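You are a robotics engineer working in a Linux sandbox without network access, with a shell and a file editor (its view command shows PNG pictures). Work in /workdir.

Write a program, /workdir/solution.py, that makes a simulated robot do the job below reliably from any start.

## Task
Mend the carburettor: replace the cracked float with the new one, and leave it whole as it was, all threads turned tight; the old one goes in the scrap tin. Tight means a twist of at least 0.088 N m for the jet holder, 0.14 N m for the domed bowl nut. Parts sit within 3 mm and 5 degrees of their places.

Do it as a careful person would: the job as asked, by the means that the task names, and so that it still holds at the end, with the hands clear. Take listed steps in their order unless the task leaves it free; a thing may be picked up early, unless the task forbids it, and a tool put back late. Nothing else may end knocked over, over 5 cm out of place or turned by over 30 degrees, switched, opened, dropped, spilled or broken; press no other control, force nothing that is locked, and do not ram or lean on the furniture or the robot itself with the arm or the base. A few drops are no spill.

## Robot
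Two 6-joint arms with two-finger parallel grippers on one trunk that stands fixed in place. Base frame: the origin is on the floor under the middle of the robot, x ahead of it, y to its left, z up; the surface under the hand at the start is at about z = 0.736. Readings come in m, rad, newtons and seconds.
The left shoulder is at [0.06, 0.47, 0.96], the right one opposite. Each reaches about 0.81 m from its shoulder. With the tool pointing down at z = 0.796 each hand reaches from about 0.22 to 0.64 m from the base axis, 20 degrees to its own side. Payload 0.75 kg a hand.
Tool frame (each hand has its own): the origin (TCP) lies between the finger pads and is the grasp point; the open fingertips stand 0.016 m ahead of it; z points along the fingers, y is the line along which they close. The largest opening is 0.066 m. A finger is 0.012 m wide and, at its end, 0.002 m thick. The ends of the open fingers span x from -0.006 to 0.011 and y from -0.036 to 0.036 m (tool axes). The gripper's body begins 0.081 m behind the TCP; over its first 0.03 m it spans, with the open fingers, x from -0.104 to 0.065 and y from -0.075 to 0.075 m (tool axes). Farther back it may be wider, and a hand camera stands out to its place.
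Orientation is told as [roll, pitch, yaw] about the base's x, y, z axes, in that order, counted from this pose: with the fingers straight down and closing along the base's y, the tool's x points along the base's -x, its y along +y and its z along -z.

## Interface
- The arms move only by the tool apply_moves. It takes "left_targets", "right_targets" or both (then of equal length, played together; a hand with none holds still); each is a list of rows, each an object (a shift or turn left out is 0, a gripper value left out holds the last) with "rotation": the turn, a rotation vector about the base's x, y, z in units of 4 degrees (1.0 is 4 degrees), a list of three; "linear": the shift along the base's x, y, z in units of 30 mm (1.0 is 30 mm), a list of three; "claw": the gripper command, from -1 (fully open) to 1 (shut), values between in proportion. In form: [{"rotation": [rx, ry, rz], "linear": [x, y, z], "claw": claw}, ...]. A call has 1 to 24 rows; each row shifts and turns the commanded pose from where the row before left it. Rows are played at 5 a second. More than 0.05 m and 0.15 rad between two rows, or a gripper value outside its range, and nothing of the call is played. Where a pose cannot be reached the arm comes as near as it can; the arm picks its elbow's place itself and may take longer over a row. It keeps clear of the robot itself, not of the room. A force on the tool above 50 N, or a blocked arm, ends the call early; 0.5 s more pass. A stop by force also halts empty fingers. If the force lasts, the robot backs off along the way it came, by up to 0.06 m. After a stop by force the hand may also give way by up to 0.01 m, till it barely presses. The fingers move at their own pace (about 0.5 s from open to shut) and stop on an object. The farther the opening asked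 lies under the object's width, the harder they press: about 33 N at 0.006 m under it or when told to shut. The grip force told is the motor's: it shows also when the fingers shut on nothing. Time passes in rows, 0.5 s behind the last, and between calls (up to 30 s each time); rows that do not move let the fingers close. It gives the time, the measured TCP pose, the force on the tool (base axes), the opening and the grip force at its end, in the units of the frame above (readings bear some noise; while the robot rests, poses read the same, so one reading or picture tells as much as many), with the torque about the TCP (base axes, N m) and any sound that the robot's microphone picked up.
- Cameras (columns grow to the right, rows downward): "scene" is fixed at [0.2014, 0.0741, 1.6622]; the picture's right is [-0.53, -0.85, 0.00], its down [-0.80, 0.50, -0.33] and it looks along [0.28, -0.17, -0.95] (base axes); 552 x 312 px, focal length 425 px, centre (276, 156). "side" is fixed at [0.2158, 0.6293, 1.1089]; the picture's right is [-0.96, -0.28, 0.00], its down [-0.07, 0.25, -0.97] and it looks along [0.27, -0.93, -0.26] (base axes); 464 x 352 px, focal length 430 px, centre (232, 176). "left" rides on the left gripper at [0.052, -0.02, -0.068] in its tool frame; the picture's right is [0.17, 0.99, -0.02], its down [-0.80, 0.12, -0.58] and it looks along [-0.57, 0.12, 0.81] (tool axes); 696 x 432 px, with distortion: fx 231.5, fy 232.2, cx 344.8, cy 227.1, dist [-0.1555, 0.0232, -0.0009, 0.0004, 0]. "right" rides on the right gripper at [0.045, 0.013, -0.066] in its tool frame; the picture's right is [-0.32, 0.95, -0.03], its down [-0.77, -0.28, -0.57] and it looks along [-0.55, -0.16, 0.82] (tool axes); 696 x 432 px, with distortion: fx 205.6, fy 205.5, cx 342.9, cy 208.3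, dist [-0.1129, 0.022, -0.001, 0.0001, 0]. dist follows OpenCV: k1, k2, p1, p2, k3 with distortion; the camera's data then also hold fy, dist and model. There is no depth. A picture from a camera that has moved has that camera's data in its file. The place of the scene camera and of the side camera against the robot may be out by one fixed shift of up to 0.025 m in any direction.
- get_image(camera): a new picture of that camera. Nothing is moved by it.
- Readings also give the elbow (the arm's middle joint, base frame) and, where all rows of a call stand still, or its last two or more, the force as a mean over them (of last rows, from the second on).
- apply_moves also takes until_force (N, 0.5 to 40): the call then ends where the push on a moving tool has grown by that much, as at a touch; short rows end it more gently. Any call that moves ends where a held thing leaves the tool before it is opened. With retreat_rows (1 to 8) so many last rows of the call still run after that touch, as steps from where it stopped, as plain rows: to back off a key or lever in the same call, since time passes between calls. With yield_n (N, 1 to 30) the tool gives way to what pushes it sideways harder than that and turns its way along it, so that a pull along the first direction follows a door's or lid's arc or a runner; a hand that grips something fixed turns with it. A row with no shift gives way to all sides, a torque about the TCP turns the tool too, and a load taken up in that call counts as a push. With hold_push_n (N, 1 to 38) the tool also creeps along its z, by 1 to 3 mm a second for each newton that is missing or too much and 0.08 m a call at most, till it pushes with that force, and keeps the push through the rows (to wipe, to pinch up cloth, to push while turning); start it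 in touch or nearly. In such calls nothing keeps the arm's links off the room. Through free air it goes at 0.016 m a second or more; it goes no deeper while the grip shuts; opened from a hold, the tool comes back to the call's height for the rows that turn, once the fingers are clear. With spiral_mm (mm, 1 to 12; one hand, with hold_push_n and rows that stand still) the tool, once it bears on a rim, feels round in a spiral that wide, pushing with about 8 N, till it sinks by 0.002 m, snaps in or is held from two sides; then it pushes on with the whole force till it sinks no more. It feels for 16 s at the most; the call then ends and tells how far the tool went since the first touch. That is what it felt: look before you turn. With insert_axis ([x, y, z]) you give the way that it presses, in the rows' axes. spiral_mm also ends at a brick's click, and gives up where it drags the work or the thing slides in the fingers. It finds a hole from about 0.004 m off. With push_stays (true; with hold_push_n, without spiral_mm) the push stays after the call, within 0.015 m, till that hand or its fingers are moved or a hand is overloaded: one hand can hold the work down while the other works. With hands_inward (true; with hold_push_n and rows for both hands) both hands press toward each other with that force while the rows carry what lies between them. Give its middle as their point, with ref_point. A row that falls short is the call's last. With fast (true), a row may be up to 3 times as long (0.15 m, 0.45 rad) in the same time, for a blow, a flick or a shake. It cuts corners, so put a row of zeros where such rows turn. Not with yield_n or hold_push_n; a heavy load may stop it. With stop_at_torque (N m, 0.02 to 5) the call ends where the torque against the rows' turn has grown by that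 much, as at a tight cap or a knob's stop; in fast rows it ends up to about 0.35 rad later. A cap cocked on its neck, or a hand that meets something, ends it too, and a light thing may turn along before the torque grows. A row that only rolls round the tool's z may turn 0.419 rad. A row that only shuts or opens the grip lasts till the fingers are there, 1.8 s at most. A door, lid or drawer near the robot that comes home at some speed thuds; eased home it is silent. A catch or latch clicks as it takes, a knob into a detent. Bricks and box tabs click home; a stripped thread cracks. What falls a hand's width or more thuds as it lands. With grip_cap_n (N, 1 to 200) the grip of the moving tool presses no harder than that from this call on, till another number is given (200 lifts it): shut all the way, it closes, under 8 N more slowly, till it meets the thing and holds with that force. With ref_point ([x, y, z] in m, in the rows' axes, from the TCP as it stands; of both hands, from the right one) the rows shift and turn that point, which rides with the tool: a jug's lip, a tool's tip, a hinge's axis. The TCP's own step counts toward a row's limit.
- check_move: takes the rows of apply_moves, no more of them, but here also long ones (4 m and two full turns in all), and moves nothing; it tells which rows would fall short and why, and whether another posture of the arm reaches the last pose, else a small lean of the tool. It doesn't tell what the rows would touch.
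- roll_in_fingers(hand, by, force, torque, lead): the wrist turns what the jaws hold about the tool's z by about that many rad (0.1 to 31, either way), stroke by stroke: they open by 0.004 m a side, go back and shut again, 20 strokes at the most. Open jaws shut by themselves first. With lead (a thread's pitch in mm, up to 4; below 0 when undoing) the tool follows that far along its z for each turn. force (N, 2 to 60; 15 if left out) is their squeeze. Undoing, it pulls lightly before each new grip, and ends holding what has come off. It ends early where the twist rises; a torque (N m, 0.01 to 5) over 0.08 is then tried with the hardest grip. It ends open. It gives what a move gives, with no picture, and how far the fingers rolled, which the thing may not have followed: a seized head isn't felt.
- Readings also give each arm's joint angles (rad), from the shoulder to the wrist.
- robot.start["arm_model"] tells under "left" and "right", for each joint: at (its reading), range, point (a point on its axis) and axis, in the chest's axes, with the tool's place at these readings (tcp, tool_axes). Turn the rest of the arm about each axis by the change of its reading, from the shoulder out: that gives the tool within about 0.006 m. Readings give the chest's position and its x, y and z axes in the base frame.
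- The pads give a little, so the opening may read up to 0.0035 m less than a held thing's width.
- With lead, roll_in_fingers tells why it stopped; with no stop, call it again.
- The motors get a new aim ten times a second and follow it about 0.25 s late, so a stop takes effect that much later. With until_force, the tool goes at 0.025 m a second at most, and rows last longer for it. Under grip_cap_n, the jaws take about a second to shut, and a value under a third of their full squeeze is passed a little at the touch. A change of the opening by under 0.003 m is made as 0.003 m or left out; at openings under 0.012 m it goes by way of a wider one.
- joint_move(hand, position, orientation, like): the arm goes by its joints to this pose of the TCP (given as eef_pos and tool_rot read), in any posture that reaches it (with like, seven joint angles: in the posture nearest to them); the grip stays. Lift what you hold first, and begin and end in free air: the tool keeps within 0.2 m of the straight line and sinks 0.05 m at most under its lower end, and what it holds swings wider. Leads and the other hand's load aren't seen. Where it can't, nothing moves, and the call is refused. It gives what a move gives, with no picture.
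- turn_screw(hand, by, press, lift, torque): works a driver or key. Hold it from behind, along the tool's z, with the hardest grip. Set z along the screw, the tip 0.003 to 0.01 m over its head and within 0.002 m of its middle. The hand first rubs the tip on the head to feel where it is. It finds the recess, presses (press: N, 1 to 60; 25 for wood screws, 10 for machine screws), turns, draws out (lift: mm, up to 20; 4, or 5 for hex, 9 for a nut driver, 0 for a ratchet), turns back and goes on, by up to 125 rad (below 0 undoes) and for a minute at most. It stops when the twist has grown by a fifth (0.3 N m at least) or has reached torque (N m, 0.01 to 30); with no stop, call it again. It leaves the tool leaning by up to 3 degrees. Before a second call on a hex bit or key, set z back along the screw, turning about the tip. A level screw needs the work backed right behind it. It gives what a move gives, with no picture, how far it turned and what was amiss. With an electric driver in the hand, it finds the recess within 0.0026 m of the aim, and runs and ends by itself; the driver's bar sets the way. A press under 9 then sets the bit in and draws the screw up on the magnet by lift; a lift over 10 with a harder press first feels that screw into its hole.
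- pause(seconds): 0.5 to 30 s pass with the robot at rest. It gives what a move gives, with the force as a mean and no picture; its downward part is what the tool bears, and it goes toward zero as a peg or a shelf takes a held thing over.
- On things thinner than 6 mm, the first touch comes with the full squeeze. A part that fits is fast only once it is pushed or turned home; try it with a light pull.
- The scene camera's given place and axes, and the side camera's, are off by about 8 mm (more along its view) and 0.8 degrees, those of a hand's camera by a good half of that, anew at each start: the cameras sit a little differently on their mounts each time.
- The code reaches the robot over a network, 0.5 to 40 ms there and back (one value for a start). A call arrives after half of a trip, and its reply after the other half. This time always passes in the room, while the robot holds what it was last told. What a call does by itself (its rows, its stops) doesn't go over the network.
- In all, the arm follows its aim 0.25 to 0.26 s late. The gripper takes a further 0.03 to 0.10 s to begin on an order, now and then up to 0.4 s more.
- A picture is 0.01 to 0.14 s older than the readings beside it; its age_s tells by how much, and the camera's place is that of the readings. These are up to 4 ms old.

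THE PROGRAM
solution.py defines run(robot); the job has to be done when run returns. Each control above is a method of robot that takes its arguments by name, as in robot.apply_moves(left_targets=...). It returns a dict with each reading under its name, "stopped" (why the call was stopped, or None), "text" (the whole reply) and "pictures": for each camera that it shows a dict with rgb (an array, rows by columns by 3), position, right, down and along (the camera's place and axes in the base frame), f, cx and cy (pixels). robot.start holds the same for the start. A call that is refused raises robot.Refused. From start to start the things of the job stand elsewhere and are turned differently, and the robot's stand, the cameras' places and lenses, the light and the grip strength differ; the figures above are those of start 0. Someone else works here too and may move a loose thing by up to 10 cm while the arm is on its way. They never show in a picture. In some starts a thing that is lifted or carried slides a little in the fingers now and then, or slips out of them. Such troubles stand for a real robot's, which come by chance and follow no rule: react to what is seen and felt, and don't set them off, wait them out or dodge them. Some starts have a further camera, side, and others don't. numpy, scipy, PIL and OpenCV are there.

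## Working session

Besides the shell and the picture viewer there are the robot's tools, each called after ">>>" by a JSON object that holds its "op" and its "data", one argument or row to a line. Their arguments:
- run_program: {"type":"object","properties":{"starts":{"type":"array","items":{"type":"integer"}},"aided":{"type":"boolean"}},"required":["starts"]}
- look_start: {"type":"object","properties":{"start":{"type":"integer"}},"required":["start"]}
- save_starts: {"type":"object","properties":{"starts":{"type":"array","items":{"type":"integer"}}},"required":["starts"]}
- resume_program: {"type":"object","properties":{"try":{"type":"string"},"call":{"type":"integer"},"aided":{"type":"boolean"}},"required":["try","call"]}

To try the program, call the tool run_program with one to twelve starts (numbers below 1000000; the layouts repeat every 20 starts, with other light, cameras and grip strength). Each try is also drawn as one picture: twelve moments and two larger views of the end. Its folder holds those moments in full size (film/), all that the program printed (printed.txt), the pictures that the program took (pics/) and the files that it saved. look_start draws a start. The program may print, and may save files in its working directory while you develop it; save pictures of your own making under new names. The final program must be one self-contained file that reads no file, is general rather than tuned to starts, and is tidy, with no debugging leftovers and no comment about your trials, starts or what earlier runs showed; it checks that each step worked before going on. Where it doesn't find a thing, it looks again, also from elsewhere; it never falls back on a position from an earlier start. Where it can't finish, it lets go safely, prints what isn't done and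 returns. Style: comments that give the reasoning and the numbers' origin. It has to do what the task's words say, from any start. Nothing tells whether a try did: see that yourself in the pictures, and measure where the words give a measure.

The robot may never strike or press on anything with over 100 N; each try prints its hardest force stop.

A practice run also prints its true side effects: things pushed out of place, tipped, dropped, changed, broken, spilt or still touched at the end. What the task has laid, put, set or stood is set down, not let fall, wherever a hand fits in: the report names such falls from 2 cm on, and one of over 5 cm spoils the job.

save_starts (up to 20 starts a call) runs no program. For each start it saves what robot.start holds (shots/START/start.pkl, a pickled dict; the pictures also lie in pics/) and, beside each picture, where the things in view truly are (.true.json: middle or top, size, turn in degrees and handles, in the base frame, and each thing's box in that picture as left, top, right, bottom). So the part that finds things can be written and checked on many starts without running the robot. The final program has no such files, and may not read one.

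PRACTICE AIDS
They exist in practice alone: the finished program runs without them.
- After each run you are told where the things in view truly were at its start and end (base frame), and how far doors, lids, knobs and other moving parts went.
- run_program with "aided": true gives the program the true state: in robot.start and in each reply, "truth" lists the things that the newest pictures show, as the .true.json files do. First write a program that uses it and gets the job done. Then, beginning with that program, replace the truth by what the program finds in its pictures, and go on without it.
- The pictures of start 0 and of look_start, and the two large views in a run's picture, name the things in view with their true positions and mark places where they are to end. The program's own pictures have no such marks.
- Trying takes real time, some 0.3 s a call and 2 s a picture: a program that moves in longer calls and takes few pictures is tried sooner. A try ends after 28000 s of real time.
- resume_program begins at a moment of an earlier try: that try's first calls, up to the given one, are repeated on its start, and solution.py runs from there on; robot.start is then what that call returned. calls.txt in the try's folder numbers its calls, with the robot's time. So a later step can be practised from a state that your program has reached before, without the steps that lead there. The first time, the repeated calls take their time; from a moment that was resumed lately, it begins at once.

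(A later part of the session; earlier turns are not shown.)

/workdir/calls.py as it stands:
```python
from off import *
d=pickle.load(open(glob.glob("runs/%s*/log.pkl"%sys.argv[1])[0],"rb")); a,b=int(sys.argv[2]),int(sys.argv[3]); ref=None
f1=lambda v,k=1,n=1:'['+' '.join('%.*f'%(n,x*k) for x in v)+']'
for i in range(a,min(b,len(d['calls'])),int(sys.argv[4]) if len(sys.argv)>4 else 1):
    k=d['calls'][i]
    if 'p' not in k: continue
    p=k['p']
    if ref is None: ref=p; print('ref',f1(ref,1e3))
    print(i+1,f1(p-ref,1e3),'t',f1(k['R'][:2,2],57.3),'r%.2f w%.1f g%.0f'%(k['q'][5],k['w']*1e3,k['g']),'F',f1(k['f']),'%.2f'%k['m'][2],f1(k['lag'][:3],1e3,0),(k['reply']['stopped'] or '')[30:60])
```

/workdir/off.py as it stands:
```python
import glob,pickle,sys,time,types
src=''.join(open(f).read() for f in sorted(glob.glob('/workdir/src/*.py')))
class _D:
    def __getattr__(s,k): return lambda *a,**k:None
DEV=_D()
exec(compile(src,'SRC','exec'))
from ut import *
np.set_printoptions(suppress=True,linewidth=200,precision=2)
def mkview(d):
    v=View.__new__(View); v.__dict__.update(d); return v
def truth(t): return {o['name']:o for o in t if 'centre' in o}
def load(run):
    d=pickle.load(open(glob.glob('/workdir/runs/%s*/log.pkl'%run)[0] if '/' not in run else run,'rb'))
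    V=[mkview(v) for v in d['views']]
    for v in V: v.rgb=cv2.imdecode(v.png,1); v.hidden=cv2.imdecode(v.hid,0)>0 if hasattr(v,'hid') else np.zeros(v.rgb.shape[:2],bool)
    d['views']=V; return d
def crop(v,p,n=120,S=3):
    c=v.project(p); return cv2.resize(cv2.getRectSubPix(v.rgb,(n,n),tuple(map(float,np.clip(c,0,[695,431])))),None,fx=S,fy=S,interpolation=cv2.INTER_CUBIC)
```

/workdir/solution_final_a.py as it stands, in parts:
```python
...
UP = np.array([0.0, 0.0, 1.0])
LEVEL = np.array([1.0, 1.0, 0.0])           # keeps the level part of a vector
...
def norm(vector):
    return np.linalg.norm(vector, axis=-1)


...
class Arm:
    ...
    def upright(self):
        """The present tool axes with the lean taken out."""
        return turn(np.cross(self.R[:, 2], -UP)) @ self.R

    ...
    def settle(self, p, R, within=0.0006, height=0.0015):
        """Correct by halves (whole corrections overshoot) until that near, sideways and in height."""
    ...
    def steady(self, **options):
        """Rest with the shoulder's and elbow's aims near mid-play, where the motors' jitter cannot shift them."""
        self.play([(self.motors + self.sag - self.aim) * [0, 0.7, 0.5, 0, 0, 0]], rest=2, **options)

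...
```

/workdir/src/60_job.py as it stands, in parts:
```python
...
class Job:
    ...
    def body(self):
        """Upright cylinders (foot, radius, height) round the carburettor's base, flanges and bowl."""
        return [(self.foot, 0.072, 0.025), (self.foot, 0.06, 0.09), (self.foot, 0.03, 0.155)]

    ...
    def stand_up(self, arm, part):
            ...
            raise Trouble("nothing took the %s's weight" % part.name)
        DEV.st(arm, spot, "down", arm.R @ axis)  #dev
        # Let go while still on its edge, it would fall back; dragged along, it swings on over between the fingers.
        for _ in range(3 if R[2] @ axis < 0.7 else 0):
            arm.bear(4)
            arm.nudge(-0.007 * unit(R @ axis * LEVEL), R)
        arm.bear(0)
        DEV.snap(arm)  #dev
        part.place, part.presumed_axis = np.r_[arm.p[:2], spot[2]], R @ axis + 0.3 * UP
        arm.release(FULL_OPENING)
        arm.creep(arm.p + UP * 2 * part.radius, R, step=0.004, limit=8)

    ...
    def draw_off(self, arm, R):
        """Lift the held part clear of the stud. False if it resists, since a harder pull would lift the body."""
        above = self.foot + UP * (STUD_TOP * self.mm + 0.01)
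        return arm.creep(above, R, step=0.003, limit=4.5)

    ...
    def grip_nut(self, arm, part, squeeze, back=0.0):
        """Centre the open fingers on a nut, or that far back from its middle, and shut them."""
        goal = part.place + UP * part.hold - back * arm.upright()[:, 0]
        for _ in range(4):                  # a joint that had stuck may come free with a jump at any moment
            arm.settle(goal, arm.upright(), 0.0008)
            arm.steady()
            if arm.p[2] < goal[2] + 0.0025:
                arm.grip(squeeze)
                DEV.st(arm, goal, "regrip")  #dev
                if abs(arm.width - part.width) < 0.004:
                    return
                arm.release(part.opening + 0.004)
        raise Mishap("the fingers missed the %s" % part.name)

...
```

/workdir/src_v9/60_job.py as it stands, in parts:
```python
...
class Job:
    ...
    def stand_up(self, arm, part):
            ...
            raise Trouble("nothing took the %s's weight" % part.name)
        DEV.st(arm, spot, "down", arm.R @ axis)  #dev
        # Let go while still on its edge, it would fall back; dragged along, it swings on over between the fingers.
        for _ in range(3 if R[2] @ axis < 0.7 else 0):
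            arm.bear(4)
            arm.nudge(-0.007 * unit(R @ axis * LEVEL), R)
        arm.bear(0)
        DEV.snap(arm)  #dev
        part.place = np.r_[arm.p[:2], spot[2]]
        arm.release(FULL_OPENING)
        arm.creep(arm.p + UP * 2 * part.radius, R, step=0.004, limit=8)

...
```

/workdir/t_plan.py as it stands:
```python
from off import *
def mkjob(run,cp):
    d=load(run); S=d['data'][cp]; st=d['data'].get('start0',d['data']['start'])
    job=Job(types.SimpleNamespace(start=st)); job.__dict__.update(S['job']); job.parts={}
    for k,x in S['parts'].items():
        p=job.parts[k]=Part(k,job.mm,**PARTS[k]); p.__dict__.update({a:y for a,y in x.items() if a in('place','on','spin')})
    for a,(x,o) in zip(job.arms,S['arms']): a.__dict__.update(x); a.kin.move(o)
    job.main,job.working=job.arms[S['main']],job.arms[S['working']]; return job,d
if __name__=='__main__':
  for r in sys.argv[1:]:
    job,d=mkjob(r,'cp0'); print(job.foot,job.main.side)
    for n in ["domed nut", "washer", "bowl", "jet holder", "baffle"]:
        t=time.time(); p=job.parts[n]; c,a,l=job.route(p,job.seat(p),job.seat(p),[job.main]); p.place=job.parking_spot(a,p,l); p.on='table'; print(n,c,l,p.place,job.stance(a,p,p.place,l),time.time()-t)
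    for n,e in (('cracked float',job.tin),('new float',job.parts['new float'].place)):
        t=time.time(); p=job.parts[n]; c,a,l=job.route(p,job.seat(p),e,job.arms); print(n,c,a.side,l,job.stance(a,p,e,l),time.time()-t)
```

```bash
cd /workdir; grep -v "nut at\|regrip\|undone\|done up\| body \[ *-\?[0-9]*\.\|route\|released" runs/042_start436/notes.txt | cut -c1-150 | tail -48; python3 calls.py 040_start433 1785 1812; python3 calls.py 040_start433 1972 2018 2
```

```text
 147 == put jet holder
 154      T ttor body [358, -62, 818] y-84 t0 et holder [359, -60, 911] y-99 t180
 203 contact [ 0. -0.  0.] [0.8 0.9 -3.9] w18.4 F9 
 204      T ttor body [358, -62, 818] y-84 t0 et holder [359, -61, 866] y-100 t180
 638 MISHAP the jet holder does not get tight [350.54 -61.93 869.8 ]
 639      T ttor body [359, -62, 818] y-85 t0 et holder [358, -63, 866] y101 t180
 669 inspect 0 0.9972 [ 0.2 -1.   0. ]
 669 == take jet holder
 723 flats [17.3 18.7 16.7] 0.2996
 838      T ttor body [358, -62, 818] y-84 t0 et holder [358, -63, 866] y131 t178
 856 == set jet holder
 868      T ttor body [358, -62, 818] y-84 t0 et holder [364, -263, 774] y-55 t178
 888 down [0.8 1.1 3.8] w16.0 F9 
 901      T ttor body [358, -62, 818] y-84 t0 et holder [367, -259, 758] y-55 t180
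 904 seen [ 0.3   0.33 -3.73] 0.8975 0.9833
 918 == stand jet holder
 947 gripped -0.7193 [2.0 0.6 2.0] w18.7 F-1 
 948      T ttor body [358, -62, 818] y-84 t0 et holder [368, -259, 758] y-55 t180
 974 down [-1.    0.    0.02] [0.2 0.4 8.6] w18.7 F7 
 986      T ttor body [358, -62, 818] y-84 t0 et holder [374, -262, 767] y-90 t90
1006 seen [ 0.59 11.5   0.26] 0.6473 0.7428
1026 fallen 0.8957 [ 0.37 -0.25  0.76] [1. 0. 0.] upright 0.5476 else 0.8957
1039 == stand jet holder
1064 gripped -0.7193 [1.1 0.5 0.3] w18.7 F4 
1065      T ttor body [358, -62, 818] y-84 t0 et holder [375, -251, 762] y-177 t90
1096 down [ 0.01 -0.01  1.  ] [1.7 1.0 7.5] w18.7 F8 
1099      T ttor body [358, -62, 818] y-84 t0 et holder [366, -260, 762] y-1 t0
1116 seen [-3.04 -0.29  0.26] 0.8935 0.9986
1138 fallen 0.9133 [ 0.36 -0.26  0.76] [0. 0. 1.] upright 0.9133 else 0.6854
1155 == pick jet holder
1161 seen [-0.19  0.19 -0.  ] 0.8915 0.9931
1164 seen [-0.26  0.59 -0.  ] 0.9988
1197 touched [-1.4 -0.7 -0.4] w29.9 F0 
1203 seen [ 0.21  0.3  -0.  ] 1
1204 pre-grip [-0.5 -0.1 0.3] w29.9 F-1 
1205 gripped [0.7 1.5 3.9] w16.0 F-0 
1206      T ttor body [358, -62, 818] y-84 t0 et holder [366, -258, 758] y5 t0
1211 == put jet holder
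1217      T ttor body [358, -62, 818] y-84 t0 et holder [358, -61, 912] y173 t1
1256 contact [ 0. -0.  0.] [0.5 0.5 -0.2] w16.0 F14 
1257      T ttor body [358, -62, 818] y-84 t0 et holder [358, -62, 870] y174 t0
1482 snug 4.356 [0.01 0.04 0.01 0.14] [-0.6 0.3 4.4] w16.0 F1 
1510 twists [0.18 0.21 0.24]
1510 tight [-1.8 -0.3 3.7] w15.6 F10 
1512      T ttor body [357, -62, 818] y-84 t0 et holder [357, -62, 866] y41 t0
1540 inspect 0 0.9808 [0.2 0.2 0. ]
1542 DONE
1542 RSS 162 cpu 26.19
ref [476.6 -85.7 861.3]
1786 [0.0 0.0 0.0] t [-0.1 0.0] r-2.60 w16.0 g18 F [5.0 3.4 10.3] 0.03 [3 -15 1] 
1787 [0.0 0.0 0.0] t [0.0 0.1] r-2.60 w16.0 g18 F [6.9 5.7 8.6] -0.05 [-1 -17 -0] 
1788 [-0.3 -0.3 0.7] t [-0.1 -0.1] r-2.60 w16.0 g18 F [-5.8 -5.3 -1.1] 0.02 [-1 -22 -1] 
1789 [-0.5 -0.4 0.3] t [0.0 0.1] r-2.60 w16.0 g17 F [-2.0 -2.7 -1.4] 0.00 [-1 -11 -3] 
1790 [-0.5 -0.5 -0.9] t [0.1 0.1] r-2.60 w16.0 g17 F [7.3 8.0 11.0] 0.04 [-1 -3 -4] 
1791 [-0.6 -0.5 -1.1] t [0.1 0.4] r-2.20 w16.0 g17 F [8.0 7.7 9.7] 0.05 [-0 -2 -5] 
1792 [-1.9 -1.9 -1.1] t [-0.1 0.2] r-1.80 w16.0 g17 F [1.5 2.7 5.9] 0.04 [-0 -1 -7] 
1793 [-2.4 -2.4 -1.2] t [-0.2 0.1] r-1.41 w16.0 g18 F [-2.7 -1.4 2.3] 0.03 [-1 -3 -4] 
1794 [-2.8 -2.8 -1.3] t [-0.1 0.1] r-1.01 w16.0 g18 F [4.6 3.5 6.0] 0.03 [-1 -2 -5] 
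1795 [-2.9 -3.1 -1.3] t [0.1 0.0] r-0.61 w16.0 g17 F [9.0 8.4 9.2] 0.01 [-1 -0 -9] 
1796 [-3.4 -3.2 -1.3] t [0.1 -0.0] r-0.20 w16.0 g17 F [1.3 -0.2 1.7] 0.00 [0 -2 -7] 
1797 [-4.0 -4.0 -1.5] t [-0.1 -0.2] r0.19 w16.0 g18 F [6.9 6.1 11.5] 0.06 [2 -1 -10] 
1798 [-4.2 -3.9 -1.6] t [-0.1 -0.2] r0.59 w16.0 g17 F [5.2 3.9 6.7] 0.02 [2 1 -13] 
1799 [-4.3 -3.7 -1.9] t [-0.2 -0.3] r1.00 w16.0 g17 F [2.3 -0.5 2.0] 0.04 [2 -1 -11] 
1800 [-4.2 -3.6 -2.0] t [-0.4 -0.5] r1.40 w16.0 g18 F [-5.3 -5.3 2.3] 0.01 [3 -2 -8] 
1801 [-4.1 -3.1 -1.9] t [-0.5 -0.7] r1.80 w16.0 g17 F [-3.6 -6.1 3.4] 0.02 [2 -5 -3] 
1802 [-3.8 -3.2 -2.5] t [-0.6 -0.7] r2.20 w16.0 g18 F [-0.1 -2.6 6.4] 0.03 [2 -5 -4] 
1803 [-3.6 -3.0 -3.0] t [-0.6 -0.6] r2.60 w16.0 g18 F [-0.5 -2.1 9.9] 0.03 [2 -3 -10] 
1804 [-3.6 -3.3 -3.1] t [-0.6 -0.5] r2.80 w16.0 g18 F [1.5 -0.3 10.3] 0.03 [2 -1 -14] 
1805 [-3.7 -3.3 -3.0] t [-0.6 -0.5] r2.80 w16.0 g17 F [6.9 5.1 7.8] -0.02 [-0 -23 -3] 
1806 [-3.9 -3.3 -2.9] t [-0.6 -0.4] r2.80 w16.0 g18 F [-4.2 -3.8 -5.9] -0.01 [-0 -26 -17] 
1807 [-4.0 -3.4 -2.9] t [-0.6 -0.4] r2.80 w16.0 g18 F [-2.2 -2.1 -5.4] -0.01 [-0 -19 -10] 
1808 [-4.2 -3.7 -2.8] t [-0.7 -0.5] r2.80 w16.0 g18 F [-1.0 -0.3 -2.5] 0.02 [0 -14 0] 
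1809 [-4.1 -3.8 -2.9] t [-0.6 -0.5] r2.80 w16.0 g18 F [0.8 1.0 6.3] 0.02 [-0 -10 4] 
1810 [-4.1 -3.7 -3.0] t [-0.5 -0.3] r2.80 w16.0 g18 F [7.1 7.0 7.3] -0.02 [0 -10 -13] 
1811 [-4.5 -4.1 -2.9] t [-0.8 -0.6] r2.80 w16.0 g18 F [4.6 3.9 6.1] 0.02 [0 -22 -11] 
1812 [-5.1 -5.5 2.1] t [-0.8 -0.6] r2.80 w35.0 g0 F [1.4 1.2 0.3] 0.00 [0 -22 -11] 
ref [467.7 -92.6 857.0]
1973 [0.0 0.0 0.0] t [-0.3 -0.4] r-2.49 w35.0 g0 F [3.7 2.5 -0.2] -0.01 [-1 -39 -8] 
1975 [-2.3 -1.0 -0.2] t [-0.8 -0.6] r-2.49 w35.0 g0 F [0.0 1.2 -2.3] 0.00 [-2 -42 -16] 
1977 [-0.3 -0.3 2.4] t [-0.6 -0.3] r-2.49 w35.0 g0 F [4.0 4.0 -1.8] -0.01 [-1 -44 -11] 
1979 [-3.3 -1.2 -0.7] t [-1.2 -0.6] r-2.49 w16.2 g17 F [-0.9 -0.4 0.5] -0.03 [-2 -31 -17] 
1981 [-3.3 -0.8 -0.8] t [-0.9 -0.3] r-2.36 w16.2 g18 F [6.5 4.9 7.2] 0.10 [-0 -16 -10] 
1983 [-3.3 -0.8 -0.8] t [-0.9 -0.3] r-2.36 w16.2 g17 F [5.8 6.6 6.5] 0.00 [-0 -16 -10] 
1985 [-3.2 -0.4 -0.7] t [-0.9 -0.3] r-2.22 w16.2 g17 F [2.7 5.2 2.4] 0.04 [-1 -18 -7] 
1987 [-3.2 -0.0 -0.7] t [-1.0 -0.2] r-2.08 w16.2 g17 F [6.8 7.7 2.9] 0.04 [-0 -19 -5] 
1989 [-3.2 -0.0 -0.7] t [-1.0 -0.2] r-2.08 w16.2 g18 F [5.9 6.8 3.9] 0.04 [-0 -19 -5] 
1991 [-3.1 0.4 -0.8] t [-0.9 -0.1] r-1.80 w16.2 g17 F [5.0 5.5 3.3] 0.01 [-1 -18 -7] 
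1993 [-2.9 0.3 -0.8] t [-0.8 -0.1] r-1.52 w16.2 g17 F [3.6 5.0 2.8] 0.04 [-1 -18 -7] 
1995 [-2.6 0.2 -0.8] t [-0.7 -0.1] r-1.24 w16.2 g18 F [4.0 3.3 3.1] 0.05 [-1 -17 -8] 
1997 [-2.5 -0.8 -0.9] t [-0.7 -0.4] r-0.96 w16.2 g17 F [6.1 3.8 2.5] 0.06 [-1 -18 -7] 
1999 [-2.2 -1.4 -1.0] t [-0.8 -0.4] r-0.68 w16.2 g17 F [5.6 3.9 1.5] 0.01 [1 -19 -6] 
2001 [-2.3 -2.6 -1.1] t [-0.8 -0.7] r-0.40 w16.2 g17 F [2.5 0.4 0.2] 0.07 [1 -19 -6] 
2003 [-1.2 -2.9 -1.2] t [-0.8 -0.6] r-0.12 w16.2 g17 F [1.6 0.8 0.7] 0.01 [4 -20 -4] 
2005 [-0.5 -4.0 -1.0] t [-0.6 -0.7] r0.17 w16.2 g18 F [8.8 3.8 7.4] 0.04 [5 -17 -9] 
2007 [-0.0 -4.9 -1.3] t [-0.7 -0.7] r0.44 w16.2 g17 F [5.1 0.3 1.8] 0.04 [7 -17 -10] 
2009 [-0.2 -6.0 -1.4] t [-0.9 -1.0] r0.72 w16.2 g16 F [-4.3 -9.7 -0.7] 0.05 [7 -19 -8] 
2011 [-0.3 -6.4 -1.4] t [-0.9 -1.1] r1.00 w16.2 g17 F [0.2 -3.6 0.7] 0.14 [7 -18 -8] 
2013 [-0.3 -6.4 -1.4] t [-0.9 -1.1] r1.00 w16.2 g17 F [1.0 -3.1 2.8] 0.10 [7 -18 -8] 
2015 [-0.3 -6.4 -1.4] t [-1.0 -1.0] r1.00 w16.2 g18 F [-0.4 -0.5 0.5] -0.01 [0 -25 -1] 
2017 [-0.1 -6.3 -2.6] t [-0.9 -0.9] r1.00 w35.2 g0 F [3.2 3.1 0.4] -0.03 [1 -23 -7] 
```

```bash
cd /workdir && python3 - <<'E'
f='/workdir/src/60_job.py'
s=open(f).read()
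def sub(a,b):
    global s
    assert s.count(a)==1,a
    s=s.replace(a,b)
sub('''        for _ in range(4):                  # a joint that had stuck may come free with a jump at any moment
            arm.settle(goal, arm.upright(), 0.0008)
            arm.steady()
            if arm.p[2] < goal[2] + 0.0025:
''','''        # A joint that had stuck may come free with a jump at any moment; each further try is judged more mildly.
        for aside in np.linspace(0.0017, 0.005, 6):
            arm.settle(goal, arm.upright(), 0.0008)
            arm.steady()
            if arm.p[2] < goal[2] + 0.0025 and norm((arm.p - goal) * LEVEL) < aside:
''')
sub('''        part.place, part.presumed_axis = np.r_[arm.p[:2], spot[2]], R @ axis + 0.3 * UP
''','''        part.place = np.r_[arm.p[:2], spot[2]]
        part.presumed_axis = R @ axis + 0.3 * UP            # if it topples, then the way that it was dragged
''')
sub('''False if it resists, since a harder pull would lift the body."""''','''False if it resists, since a harder pull could shift the body."""''')
open(f,'w').write(s)
E
python3 build.py final && python3 -c "import solution" && awk 'length>120{print FNR": "length}' solution.py; cp solution.py solution_final_b.py; diff solution_final_a.py solution_final_b.py
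```

```text
1803 lines
915c915,918
<     """A part in metres; place is the middle of its underside, on what holds it, home whether it is refitted."""
---
>     """A part in metres; place is the middle of its underside, on what holds it, home whether it is refitted.
> 
>     axis is where its top is seen to point, presumed_axis where it should point after all that was done to it.
>     """
927c930,931
<         self.place, self.axis, self.on, self.home = None, UP, "stud", False
---
>         self.place, self.on, self.home = None, "stud", False
>         self.axis = self.presumed_axis = UP
1542a1547
>         part.presumed_axis = R @ axis + 0.3 * UP            # if it topples, then the way that it was dragged
1549c1554
<         """Lift the held part clear of the stud. False if it resists, since a harder pull would lift the body."""
---
>         """Lift the held part clear of the stud. False if it resists, since a harder pull could shift the body."""
1614,1615c1619,1634
<     def regrip(self, arm, part, end, squeeze, back=0.0):
<         """Open, roll by whole sixths toward one end (+1, -1) of the wrist's range, centre and grip again."""
---
>     def grip_nut(self, arm, part, squeeze, back=0.0):
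>         """Centre the open fingers on a nut, or that far back from its middle, and shut them."""
>         goal = part.place + UP * part.hold - back * arm.upright()[:, 0]
>         # A joint that had stuck may come free with a jump at any moment; each further try is judged more mildly.
>         for aside in np.linspace(0.0017, 0.005, 6):
>             arm.settle(goal, arm.upright(), 0.0008)
>             arm.steady()
>             if arm.p[2] < goal[2] + 0.0025 and norm((arm.p - goal) * LEVEL) < aside:
>                 arm.grip(squeeze)
>                 if abs(arm.width - part.width) < 0.004:
>                     return
>                 arm.release(part.opening + 0.004)
>         raise Mishap("the fingers missed the %s" % part.name)
> 
>     def regrip(self, arm, part, end, squeeze, back):
>         """Open, roll by whole sixths toward one end (+1, -1) of the wrist's range, look and grip again."""
1627,1636c1646
<         goal = part.place + UP * part.hold - back * arm.upright()[:, 0]
<         for _ in range(4):                  # a joint that had stuck may come free with a jump at any moment
<             arm.settle(goal, arm.upright(), 0.0008)
<             arm.steady()
<             if arm.p[2] < goal[2] + 0.0025:
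<                 arm.grip(squeeze)
<                 if abs(arm.width - part.width) < 0.004:
<                     return
<                 arm.release(part.opening + 0.004)
<         raise Mishap("the fingers missed the %s" % part.name)
---
>         self.grip_nut(arm, part, squeeze, back)
1642c1652
<             arm.grip(10)
---
>             self.grip_nut(arm, part, 10)
1657a1668
>             gripped_at = arm.p[2]
1661,1662c1672
<             turns += (before - arm.q[5]) / (2 * np.pi)
<             part.place[2] = min(start + turns * PITCH, free)
---
>             turns, turned_at = turns + (before - arm.q[5]) / (2 * np.pi), arm.p[2]
1664c1674,1677
<             if turns > part.turns + 0.9:
---
>             part.place[2] = min(start + turns * PITCH, free)
>             # A stroke is under one turn. A hand that has drifted higher than that holds a free nut, and must not open.
>             if turns > part.turns + 0.9 or max(turned_at, arm.p[2]) > gripped_at + 1.8 * PITCH:
>                 part.place[2] += max(arm.p[2] - gripped_at - PITCH, 0)
1685,1686c1698,1702
<             if arm.load and arm.p[2] > start + 0.001 and self.draw_off(arm, arm.upright()):
<                 raise Mishap("the %s did not take its thread" % part.name)
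---
>             arm.bear(1)
>             if arm.load and arm.p[2] > start + 0.001:       # it stands high: try a light pull before letting go
>                 if self.draw_off(arm, arm.upright()):
>                     raise Mishap("the %s did not take its thread" % part.name)
>                 arm.bear(1)
1689d1704
<             arm.bear(1)
1694a1710
>         part.presumed_axis = -UP            # upside down, the jet holder drops past its thread
1735a1752,1753
>             if part.name == "jet holder" and part.on == "table" and part.axis @ part.presumed_axis < 0:
>                 part.axis = -part.axis      # its two faces look alike, so the pictures cannot tell
```

>>> {"op": "run_program", "data": {
  "starts": [493,444,446,450,455,431,421,422,456,449]
}}

```text
start 493: the simulator could not run this start; take another

start 444: the simulator could not run this start; take another

start 446: the simulator could not run this start; take another

start 450: the program ran to its end; ended at 2994 s after 2619 calls; force stops 0; side effects: none; picture: runs/043_start450/film.png
truly, at the start (base frame, m): carburettor body middle [0.336, -0.048, 0.811], turned -122.0 degrees; float middle [0.314, -0.186, 0.757], turned 8.0 degrees; float bowl middle [0.336, -0.048, 0.847], turned -122.0 degrees; red fibre washer middle [0.336, -0.048, 0.872], turned -122.0 degrees; domed bowl nut middle [0.336, -0.048, 0.881], turned -122.0 degrees; scrap tin top [0.452, 0.036, 0.745], turned -123.0 degrees; scrap tin middle [0.452, 0.036, 0.754], turned -123.0 degrees; carburettor parts board middle [0.316, -0.298, 0.749], turned -112.0 degrees; carburettor leaflet middle [0.7, -0.09, 0.874], turned -102.0 degrees
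truly, at the end (base frame, m): carburettor body middle [0.335, -0.056, 0.811], turned -128.0 degrees; float middle [0.335, -0.056, 0.834], turned 125.0 degrees; float bowl middle [0.335, -0.055, 0.847], turned -127.0 degrees; red fibre washer middle [0.336, -0.056, 0.872], turned -92.0 degrees; jet holder middle [0.335, -0.056, 0.858], turned -136.0 degrees; domed bowl nut middle [0.335, -0.056, 0.881], turned 0.0 degrees; cracked float middle [0.452, 0.033, 0.753], turned -142.0 degrees; scrap tin top [0.452, 0.036, 0.745], turned -123.0 degrees; carburettor parts board middle [0.316, -0.297, 0.749], turned -112.0 degrees

start 455: the program ran to its end; ended at 2918 s after 2517 calls; force stops 0; side effects: none; picture: runs/043_start455/film.png
truly, at the start (base frame, m): carburettor body middle [0.371, -0.155, 0.813], turned -82.0 degrees; float middle [0.346, -0.294, 0.759], turned 3.0 degrees; float bowl middle [0.371, -0.155, 0.849], turned -82.0 degrees; red fibre washer middle [0.371, -0.155, 0.874], turned -82.0 degrees; domed bowl nut middle [0.371, -0.155, 0.883], turned -82.0 degrees; scrap tin top [0.4, -0.022, 0.747], turned -106.0 degrees; scrap tin middle [0.4, -0.022, 0.755], turned -106.0 degrees; carburettor parts board middle [0.371, -0.391, 0.751], turned -94.0 degrees
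truly, at the end (base frame, m): carburettor body middle [0.362, -0.174, 0.813], turned -93.0 degrees; float middle [0.361, -0.173, 0.836], turned 120.0 degrees; float bowl middle [0.362, -0.173, 0.849], turned -88.0 degrees; red fibre washer middle [0.362, -0.173, 0.874], turned -80.0 degrees; domed bowl nut middle [0.362, -0.174, 0.883], turned -165.0 degrees; cracked float middle [0.401, -0.021, 0.755], turned -75.0 degrees; scrap tin top [0.4, -0.022, 0.747], turned -106.0 degrees; carburettor parts board middle [0.371, -0.39, 0.751], turned -94.0 degrees

start 431: the simulator could not run this start; take another

start 421: the simulator could not run this start; take another

start 422: the simulator could not run this start; take another

start 456: the simulator could not run this start; take another

start 449: the simulator could not run this start; take another
```

```bash
cd /workdir; ls -la runs | tail -14; for d in runs/043*; do echo $d $(ls $d | tr '\n' ' ') $(tail -1 $d/calls.txt 2>/dev/null); done; free -m; df -h /workdir /tmp | tail -2; ps aux --sort=-rss | head -12 | cut -c1-170; dmesg 2>/dev/null | tail -8 | cut -c1-200
```

```text
drwxr-xr-x   4 agent agent 4096 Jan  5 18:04 040_start453
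drwxr-xr-x   4 agent agent 4096 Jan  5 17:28 040_start473
drwxr-xr-x   4 agent agent 4096 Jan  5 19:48 041_start473
drwxr-xr-x   4 agent agent 4096 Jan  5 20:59 042_start436
drwxr-xr-x   4 agent agent 4096 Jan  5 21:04 043_start421
drwxr-xr-x   4 agent agent 4096 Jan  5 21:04 043_start422
drwxr-xr-x   4 agent agent 4096 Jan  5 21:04 043_start431
drwxr-xr-x   4 agent agent 4096 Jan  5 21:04 043_start444
drwxr-xr-x   4 agent agent 4096 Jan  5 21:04 043_start446
drwxr-xr-x   4 agent agent 4096 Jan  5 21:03 043_start449
drwxr-xr-x   4 agent agent 4096 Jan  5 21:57 043_start450
drwxr-xr-x   4 agent agent 4096 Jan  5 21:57 043_start455
drwxr-xr-x   4 agent agent 4096 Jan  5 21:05 043_start456
drwxr-xr-x   4 agent agent 4096 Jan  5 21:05 043_start493
runs/043_start421 pics printed.txt solution.py
runs/043_start422 pics printed.txt solution.py
runs/043_start431 pics printed.txt solution.py
runs/043_start444 pics printed.txt solution.py
runs/043_start446 pics printed.txt solution.py
runs/043_start449 pics printed.txt solution.py
runs/043_start450 calls.txt film film.png pics printed.txt solution.py 2619 2994.4 s joint_move
runs/043_start455 calls.txt film film.png pics printed.txt solution.py 2517 2918.3 s joint_move
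runs/043_start456 pics printed.txt solution.py
runs/043_start493 pics printed.txt solution.py
               total        used        free      shared  buff/cache   available
Mem:            3984         427        3406          13         446        3557
Swap:              0           0           0
/dev/vda        252G   13G   69G  16% /
/dev/vda        252G   13G   69G  16% /
USER       PID %CPU %MEM    VSZ   RSS TTY      STAT START   TIME COMMAND
root         1  0.8  0.3  67600 14720 ?        S<Ll Jan04  16:44 /process_api --firecracker-init --addr 0.0.0.0:2024 --max-ws-buffer-size 32768 --block-local-connections 
agent     9998  0.0  0.1   7112  4228 ?        R    22:00   0:00 ps aux --sort=-rss
agent      450  0.0  0.0   6648  4040 ?        Ss   Jan04   0:00 bash /dev/fd/3
agent     9939  0.0  0.0   6648  3816 ?        S    22:00   0:00 bash /dev/fd/3
agent     9940  0.0  0.0   6388  3584 ?        S    22:00   0:00 bash /dev/fd/3
agent    10000  0.0  0.0   7696  3364 ?        S    22:00   0:00 cut -c1-170
agent     9999  0.0  0.0   7696  3212 ?        S    22:00   0:00 head -12
643        448  0.0  0.0   7672  1160 ?        Sl   Jan04   0:02 line_io_tools/binary_backend --uid 1000 --gid 1000 --startup-timeout 60 --env {"AWS_CA_BUNDLE": "/etc/ssl
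root         2  0.0  0.0      0     0 ?        S    Jan04   0:00 [kthreadd]
root         3  0.0  0.0      0     0 ?        S    Jan04   0:00 [pool_workqueue_release]
```

```bash
cd /workdir && for d in runs/043*; do echo $d $(ls $d/pics | grep -c png) $(ls -t $d/pics | head -1) $(stat -c %y $d/pics | cut -c12-19) "[$(cat $d/printed.txt | head -c 200)]"; done; cmp solution.py solution_final_b.py && echo same
```

```text
runs/043_start421 148 000_left.json 21:57:54 []
runs/043_start422 153 000_left.json 21:57:47 []
runs/043_start431 159 000_left.json 21:57:57 []
runs/043_start444 160 000_left.json 21:57:30 []
runs/043_start446 159 000_left.json 21:57:59 []
runs/043_start449 160 000_left.json 21:57:42 []
runs/043_start450 158 000_left.json 21:56:27 []
runs/043_start455 155 000_left.json 21:56:24 []
runs/043_start456 157 000_left.json 21:57:29 []
runs/043_start493 154 000_left.json 21:58:07 []
same
```

>>> {"op": "run_program", "data": {
  "starts": [513,464,466,471,461,462,476,469,477,468]
}}

```text
start 513: the program ran to its end; ended at 2698 s after 2319 calls; force stops 0; side effects: none; picture: runs/044_start513/film.png
truly, at the start (base frame, m): carburettor body middle [0.478, -0.074, 0.806], turned -81.0 degrees; float middle [0.447, -0.289, 0.75], turned 30.0 degrees; float bowl middle [0.478, -0.074, 0.843], turned -81.0 degrees; red fibre washer middle [0.478, -0.074, 0.869], turned -81.0 degrees; domed bowl nut middle [0.478, -0.074, 0.878], turned -81.0 degrees; scrap tin top [0.464, 0.076, 0.738], turned -89.0 degrees; scrap tin middle [0.464, 0.076, 0.747], turned -89.0 degrees; carburettor parts board middle [0.499, -0.296, 0.742], turned -82.0 degrees; carburettor leaflet middle [0.735, -0.019, 0.867], turned -78.0 degrees
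truly, at the end (base frame, m): carburettor body middle [0.474, -0.074, 0.806], turned -79.0 degrees; float middle [0.475, -0.074, 0.83], turned 49.0 degrees; baffle plate middle [0.475, -0.074, 0.845], turned -70.0 degrees; float bowl middle [0.475, -0.074, 0.843], turned -79.0 degrees; red fibre washer middle [0.484, -0.465, 0.736], turned -113.0 degrees; jet holder middle [0.474, -0.074, 0.855], turned -63.0 degrees; domed bowl nut middle [0.357, -0.224, 0.742], turned 69.0 degrees; cracked float middle [0.466, 0.073, 0.747], turned -104.0 degrees; scrap tin top [0.464, 0.076, 0.738], turned -89.0 degrees; carburettor parts board middle [0.499, -0.296, 0.742], turned -82.0 degrees
Stopped: the carburettor is no longer where it stood. Not done: bowl to the stud, washer to the stud, domed nut to the stud.

start 464: the program ran to its end; ended at 3224 s after 2734 calls; force stops 0; side effects: none; picture: runs/044_start464/film.png
truly, at the start (base frame, m): carburettor body middle [0.373, -0.108, 0.82], turned -83.0 degrees; float middle [0.324, -0.29, 0.765], turned 153.0 degrees; float bowl middle [0.373, -0.108, 0.857], turned -83.0 degrees; red fibre washer middle [0.373, -0.108, 0.883], turned -83.0 degrees; domed bowl nut middle [0.373, -0.108, 0.891], turned -83.0 degrees; scrap tin top [0.386, 0.045, 0.753], turned -83.0 degrees; carburettor parts board middle [0.328, -0.345, 0.757], turned -103.0 degrees; scrap tin middle [0.386, 0.045, 0.761], turned -83.0 degrees; carburettor leaflet middle [0.71, -0.144, 0.881], turned -108.0 degrees
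truly, at the end (base frame, m): carburettor body middle [0.369, -0.108, 0.82], turned -80.0 degrees; float middle [0.369, -0.107, 0.844], turned 136.0 degrees; float bowl middle [0.37, -0.108, 0.857], turned -78.0 degrees; red fibre washer middle [0.37, -0.108, 0.883], turned -125.0 degrees; domed bowl nut middle [0.369, -0.108, 0.891], turned -38.0 degrees; cracked float middle [0.385, 0.047, 0.761], turned -59.0 degrees; scrap tin top [0.386, 0.045, 0.753], turned -83.0 degrees; carburettor parts board middle [0.328, -0.345, 0.757], turned -103.0 degrees

start 466: the program ran to its end; ended at 2889 s after 2428 calls; force stops 0; side effects: none; picture: runs/044_start466/film.png
truly, at the start (base frame, m): carburettor body middle [0.322, -0.087, 0.814], turned -106.0 degrees; float middle [0.275, -0.252, 0.759], turned 162.0 degrees; float bowl middle [0.322, -0.087, 0.851], turned -106.0 degrees; red fibre washer middle [0.322, -0.087, 0.876], turned -106.0 degrees; domed bowl nut middle [0.322, -0.087, 0.885], turned -106.0 degrees; scrap tin top [0.358, 0.086, 0.747], turned -94.0 degrees; carburettor parts board middle [0.308, -0.275, 0.751], turned -92.0 degrees; scrap tin middle [0.358, 0.086, 0.755], turned -94.0 degrees; carburettor leaflet middle [0.656, -0.139, 0.876], turned -100.0 degrees
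truly, at the end (base frame, m): carburettor body middle [0.324, -0.097, 0.814], turned -115.0 degrees; float middle [0.323, -0.097, 0.838], turned 160.0 degrees; baffle plate middle [0.324, -0.097, 0.852], turned -111.0 degrees; float bowl middle [0.324, -0.097, 0.851], turned -113.0 degrees; red fibre washer middle [0.325, -0.097, 0.876], turned -106.0 degrees; domed bowl nut middle [0.324, -0.097, 0.885], turned 53.0 degrees; cracked float middle [0.366, 0.085, 0.755], turned -94.0 degrees; scrap tin top [0.359, 0.085, 0.747], turned -94.0 degrees; carburettor parts board middle [0.309, -0.275, 0.751], turned -92.0 degrees

start 471: the program ran to its end; ended at 3132 s after 2747 calls; force stops 0; side effects: none; picture: runs/044_start471/film.png
truly, at the start (base frame, m): carburettor body middle [0.383, -0.023, 0.802], turned -82.0 degrees; float middle [0.37, -0.187, 0.746], turned -105.0 degrees; float bowl middle [0.383, -0.023, 0.838], turned -82.0 degrees; red fibre washer middle [0.383, -0.023, 0.864], turned -82.0 degrees; domed bowl nut middle [0.383, -0.023, 0.873], turned -82.0 degrees; scrap tin top [0.454, 0.13, 0.734], turned -97.0 degrees; scrap tin middle [0.454, 0.13, 0.743], turned -97.0 degrees; carburettor parts board middle [0.353, -0.253, 0.738], turned -105.0 degrees; carburettor leaflet middle [0.691, -0.029, 0.863], turned -100.0 degrees
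truly, at the end (base frame, m): carburettor body middle [0.387, -0.028, 0.802], turned -88.0 degrees; float middle [0.387, -0.028, 0.825], turned -88.0 degrees; baffle plate middle [0.387, -0.028, 0.84], turned -90.0 degrees; float bowl middle [0.387, -0.028, 0.838], turned -87.0 degrees; red fibre washer middle [0.386, -0.028, 0.864], turned -80.0 degrees; domed bowl nut middle [0.387, -0.028, 0.873], turned 69.0 degrees; cracked float middle [0.457, 0.13, 0.742], turned -65.0 degrees; scrap tin top [0.455, 0.13, 0.734], turned -97.0 degrees; carburettor parts board middle [0.354, -0.253, 0.738], turned -105.0 degrees

start 461: the program ran to its end; ended at 3281 s after 2810 calls; force stops 0; side effects: none; picture: runs/044_start461/film.png
truly, at the start (base frame, m): carburettor body middle [0.435, -0.051, 0.806], turned -96.0 degrees; float middle [0.373, -0.168, 0.749], turned -100.0 degrees; float bowl middle [0.435, -0.051, 0.843], turned -96.0 degrees; red fibre washer middle [0.435, -0.051, 0.87], turned -96.0 degrees; domed bowl nut middle [0.435, -0.051, 0.879], turned -96.0 degrees; scrap tin top [0.467, 0.115, 0.736], turned -73.0 degrees; scrap tin middle [0.467, 0.115, 0.744], turned -73.0 degrees; carburettor parts board middle [0.401, -0.26, 0.74], turned -93.0 degrees
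truly, at the end (base frame, m): carburettor body middle [0.436, -0.055, 0.806], turned -100.0 degrees; float middle [0.436, -0.055, 0.83], turned 50.0 degrees; baffle plate middle [0.436, -0.055, 0.845], turned -101.0 degrees; float bowl middle [0.436, -0.055, 0.843], turned -99.0 degrees; red fibre washer middle [0.436, -0.056, 0.87], turned -102.0 degrees; domed bowl nut middle [0.436, -0.055, 0.879], turned -50.0 degrees; cracked float middle [0.469, 0.114, 0.745], turned -85.0 degrees; scrap tin top [0.467, 0.115, 0.736], turned -73.0 degrees; carburettor parts board middle [0.403, -0.26, 0.74], turned -93.0 degrees

start 462: the program ran to its end; ended at 3268 s after 2839 calls; force stops 0; side effects: none; picture: runs/044_start462/film.png
truly, at the start (base frame, m): carburettor body middle [0.345, -0.001, 0.817], turned -79.0 degrees; float middle [0.404, -0.256, 0.762], turned -23.0 degrees; float bowl middle [0.345, -0.001, 0.854], turned -79.0 degrees; red fibre washer middle [0.345, -0.001, 0.879], turned -79.0 degrees; domed bowl nut middle [0.345, -0.001, 0.888], turned -79.0 degrees; scrap tin top [0.479, 0.072, 0.75], turned -102.0 degrees; carburettor parts board middle [0.451, -0.285, 0.754], turned -85.0 degrees; scrap tin middle [0.479, 0.072, 0.758], turned -102.0 degrees
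truly, at the end (base frame, m): carburettor body middle [0.346, -0.004, 0.817], turned -81.0 degrees; float middle [0.345, -0.004, 0.841], turned 3.0 degrees; baffle plate middle [0.346, -0.004, 0.856], turned -100.0 degrees; float bowl middle [0.346, -0.003, 0.854], turned -85.0 degrees; red fibre washer middle [0.346, -0.004, 0.879], turned -84.0 degrees; jet holder middle [0.346, -0.004, 0.865], turned 101.0 degrees; domed bowl nut middle [0.346, -0.004, 0.888], turned -94.0 degrees; cracked float middle [0.478, 0.07, 0.758], turned -78.0 degrees; scrap tin top [0.479, 0.072, 0.75], turned -102.0 degrees; carburettor parts board middle [0.451, -0.285, 0.754], turned -85.0 degrees

start 476: the program ran to its end; ended at 3081 s after 2663 calls; force stops 0; side effects: none; picture: runs/044_start476/film.png
truly, at the start (base frame, m): carburettor body middle [0.358, -0.061, 0.818], turned -83.0 degrees; float middle [0.288, -0.298, 0.761], turned 154.0 degrees; float bowl middle [0.358, -0.061, 0.855], turned -83.0 degrees; red fibre washer middle [0.358, -0.061, 0.881], turned -83.0 degrees; domed bowl nut middle [0.358, -0.061, 0.89], turned -83.0 degrees; scrap tin top [0.452, 0.079, 0.749], turned -112.0 degrees; scrap tin middle [0.452, 0.079, 0.758], turned -112.0 degrees; carburettor parts board middle [0.33, -0.289, 0.753], turned -95.0 degrees; carburettor leaflet middle [0.672, -0.023, 0.878], turned -93.0 degrees
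truly, at the end (base frame, m): carburettor body middle [0.357, -0.063, 0.818], turned -84.0 degrees; float middle [0.357, -0.063, 0.841], turned 168.0 degrees; baffle plate middle [0.357, -0.062, 0.857], turned -85.0 degrees; float bowl middle [0.358, -0.062, 0.855], turned -85.0 degrees; red fibre washer middle [0.357, -0.064, 0.881], turned -85.0 degrees; domed bowl nut middle [0.357, -0.063, 0.89], turned -19.0 degrees; cracked float middle [0.453, 0.077, 0.758], turned -67.0 degrees; scrap tin top [0.452, 0.079, 0.749], turned -112.0 degrees; carburettor parts board middle [0.332, -0.289, 0.753], turned -95.0 degrees

start 469: the program ran to its end; ended at 3143 s after 2723 calls; force stops 0; side effects: none; picture: runs/044_start469/film.png
truly, at the start (base frame, m): carburettor body middle [0.326, -0.106, 0.807], turned -63.0 degrees; float middle [0.386, -0.256, 0.752], turned -34.0 degrees; float bowl middle [0.326, -0.106, 0.843], turned -63.0 degrees; red fibre washer middle [0.326, -0.106, 0.869], turned -63.0 degrees; domed bowl nut middle [0.326, -0.106, 0.878], turned -63.0 degrees; scrap tin top [0.43, 0.067, 0.74], turned -111.0 degrees; scrap tin middle [0.43, 0.067, 0.748], turned -111.0 degrees; carburettor parts board middle [0.395, -0.324, 0.744], turned -93.0 degrees; carburettor leaflet middle [0.758, 0.021, 0.869], turned -96.0 degrees
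truly, at the end (base frame, m): carburettor body middle [0.319, -0.12, 0.807], turned -70.0 degrees; float middle [0.32, -0.12, 0.83], turned -22.0 degrees; float bowl middle [0.319, -0.119, 0.843], turned -72.0 degrees; jet holder middle [0.319, -0.12, 0.854], turned 34.0 degrees; domed bowl nut middle [0.319, -0.12, 0.878], turned -143.0 degrees; cracked float middle [0.432, 0.064, 0.748], turned -44.0 degrees; scrap tin top [0.431, 0.066, 0.74], turned -111.0 degrees; carburettor parts board middle [0.399, -0.321, 0.744], turned -93.0 degrees

start 477: the program ran to its end; ended at 3023 s after 2564 calls; force stops 0; side effects: none; picture: runs/044_start477/film.png
truly, at the start (base frame, m): carburettor body middle [0.312, 0.14, 0.817], turned -70.0 degrees; float middle [0.33, -0.017, 0.764], turned 51.0 degrees; float bowl middle [0.312, 0.14, 0.852], turned -70.0 degrees; red fibre washer middle [0.312, 0.14, 0.876], turned -70.0 degrees; domed bowl nut middle [0.312, 0.14, 0.885], turned -70.0 degrees; scrap tin top [0.342, 0.279, 0.753], turned -72.0 degrees; carburettor parts board middle [0.393, -0.105, 0.756], turned -78.0 degrees; scrap tin middle [0.342, 0.279, 0.762], turned -72.0 degrees
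truly, at the end (base frame, m): carburettor body middle [0.311, 0.141, 0.817], turned -72.0 degrees; float middle [0.31, 0.142, 0.839], turned 57.0 degrees; float bowl middle [0.311, 0.141, 0.852], turned -67.0 degrees; red fibre washer middle [0.311, 0.142, 0.876], turned -79.0 degrees; domed bowl nut middle [0.311, 0.141, 0.885], turned -117.0 degrees; cracked float middle [0.343, 0.279, 0.761], turned 35.0 degrees; scrap tin top [0.343, 0.278, 0.753], turned -72.0 degrees; scrap tin middle [0.343, 0.278, 0.762], turned -72.0 degrees

start 468: the program ran to its end; ended at 3323 s after 2871 calls; force stops 0; side effects: none; picture: runs/044_start468/film.png
truly, at the start (base frame, m): carburettor body middle [0.371, 0.011, 0.818], turned -85.0 degrees; float middle [0.402, -0.224, 0.763], turned -49.0 degrees; float bowl middle [0.371, 0.011, 0.855], turned -85.0 degrees; red fibre washer middle [0.371, 0.011, 0.881], turned -85.0 degrees; domed bowl nut middle [0.371, 0.011, 0.89], turned -85.0 degrees; scrap tin top [0.44, 0.175, 0.751], turned -39.0 degrees; scrap tin middle [0.44, 0.175, 0.759], turned -39.0 degrees; carburettor parts board middle [0.447, -0.18, 0.755], turned -75.0 degrees; carburettor leaflet middle [0.723, 0.058, 0.88], turned -74.0 degrees
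truly, at the end (base frame, m): carburettor body middle [0.37, 0.013, 0.818], turned -85.0 degrees; float middle [0.37, 0.013, 0.842], turned -25.0 degrees; float bowl middle [0.369, 0.013, 0.855], turned -88.0 degrees; red fibre washer middle [0.37, 0.013, 0.881], turned -66.0 degrees; domed bowl nut middle [0.37, 0.013, 0.89], turned 3.0 degrees; cracked float middle [0.439, 0.177, 0.759], turned -66.0 degrees; scrap tin top [0.44, 0.175, 0.751], turned -39.0 degrees; scrap tin middle [0.44, 0.175, 0.759], turned -39.0 degrees; carburettor parts board middle [0.447, -0.18, 0.755], turned -75.0 degrees
```

```bash
cd /workdir && python3 - <<'E'
from PIL import Image, ImageDraw
import glob,os
fs=sorted(glob.glob("runs/044_start513/pics/*_right.png"),key=lambda f:int(os.path.basename(f).split('_')[0]))
print(len(fs),[os.path.basename(f)[:-10] for f in fs])
sel=fs[-9:-3]+fs[-3:-1]
W=Image.new("RGB",(4*360,2*300))
for i,f in enumerate(sel):
    im=Image.open(f); w,h=im.size
    c=im.crop((w//2-120,h//2-180,w//2+120,h//2+20)).resize((360,300),Image.LANCZOS)
    ImageDraw.Draw(c).text((3,3),os.path.basename(f),fill="yellow")
    W.paste(c,((i%4)*360,(i//4)*300))
W.save("/tmp/m513.png")
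print(open(fs[-1][:-3]+'json').read()[:700])
E
cat t_stud.py | head -40; cat t_marg.py | head -30
```

```text
128 ['000', '005', '007', '009', '012', '014', '017', '019', '022', '024', '027', '029', '032', '034', '079', '084', '090', '168', '175', '178', '258', '260', '277', '279', '295', '297', '330', '332', '358', '360', '391', '393', '412', '414', '481', '489', '493', '498', '618', '624', '629', '633', '639', '642', '645', '778', '785', '789', '793', '861', '863', '886', '888', '902', '904', '934', '936', '952', '954', '967', '969', '1035', '1043', '1047', '1052', '1164', '1172', '1178', '1181', '1382', '1387', '1390', '1395', '1401', '1405', '1413', '1416', '1466', '1480', '1568', '1573', '1579', '1590', '1593', '1624', '1646', '1731', '1735', '1741', '1747', '1753', '1785', '1860', '1862', '1886', '1888', '1922', '1924', '1994', '1996', '2034', '2036', '2083', '2088', '2095', '2100', '2103', '2108', '2114', '2119', '2198', '2214', '2309', '2313', '2320', '2323', '2331', '2340', '2351', '2357', '2361', '2364', '2367', '2373', '2376', '2379', '2383', '2387']
{"position": [0.4249, -0.1034, 0.9937], "right": [-0.4838, 0.8751, 0.009], "down": [0.7344, 0.4004, 0.5479], "along": [0.4759, 0.2717, -0.8365], "f": 198.3, "cx": 345.4, "cy": 217.0, "fy": 198.5, "dist": [-0.0799, 0.0212, 0.0002, -0.0006, 0], "model": "radial", "age_s": 0.049}
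import off; from off import *
from t_plan import mkjob
X=[]; off.DEV.fitted=lambda x:X.append(x)
order=["domed nut","washer","bowl","jet holder","baffle","cracked float","new float"]
for r in sys.argv[1:]:
    job,d=mkjob(r,'cp0'); notes=open(glob.glob('runs/%s*/notes.txt'%r)[0]).read().splitlines()
    for l in notes:
        if l.split()[1:2]==['body'] or l.split()[1:2]==['main']:
            n=int(l.split()[0]); V=[v for v in d['views'] if v.call<=n][-3:]; o=''
            for k in order:
                p=job.parts[k]; P,S=search(V,p.rims[:1],job.seat(p),.003); o+=' | %s %.2f'%(k[:3],S.max())
                if S.max()>.6: c,sh=fit(V,p.rims[:1],P[S.argmax()],[.002,.002,.004,.0003],.002); o+=' %.2f z%.1f r%.1f'%(sh,X[-1][2]*1e3,X[-1][3]*1e3)
            G=scaled(GASKET,job.mm); P,S=search(V,G,job.foot,.003); o+=' | G %.2f'%S.max()
            if S.max()>.6:
                for g in G: fit(V,[g],P[S.argmax()],[.002,.002,.004,.001],.002); o+=' z%.1f r%.1f'%(X[-1][2]*1e3,X[-1][3]*1e3)
            print(n,o)
import glob,re,collections,numpy as np,sys
R=collections.defaultdict(list)
for f in sorted(sum([glob.glob('runs/%s_*/notes.txt'%a) for a in sys.argv[1:]],[])):
    tag='';cp=-1;run=f.split('/')[1]; first=True
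    for l in open(f):
        w=l.replace('[',' ').replace(']',' ').split()
        if len(w)<2 or not w[0].isdigit(): continue
        if w[1]=='==': tag=' '.join(w[2:]); first=True
        elif w[1]=='CP': cp=int(w[2])
        elif w[1]=='body': R['body cp%02d'%cp].append((float(w[-1]),run))
        elif w[1]=='seen':
            s=max(map(float,w[5:]))
            if len(w)==6: R['close '+tag.split(' ',1)[1]].append((s,run))
            elif first and tag.split()[0] in('set','pick'): R['far '+tag].append((s,run)); first=False
        elif w[1]=='in' and w[2]=='tin': R['in tin'].append((float(w[3]),run))
        elif w[1]=='in' : R['hand '+tag].append((float(w[6]),run))
        elif w[1]=='tin': R['tin '+tag].append((float(w[2]),run))
        elif w[1]=='float': R['float'].append((float(w[2]),run)); R['float margin'].append((float(w[2])-float(w[3]),run))
        elif w[1]=='main': R['share'].append((float(w[-1]),run))
        elif len(w)>2 and w[2]=='carb': R['carb'].append((float(w[3]),run))
for k,v in sorted(R.items()):
    v.sort(); print('%-26s %3d med %.2f '%(k,len(v),v[len(v)//2][0]),*['%.2f:%s'%(s,r[9:]) for s,r in v[:7]])
```

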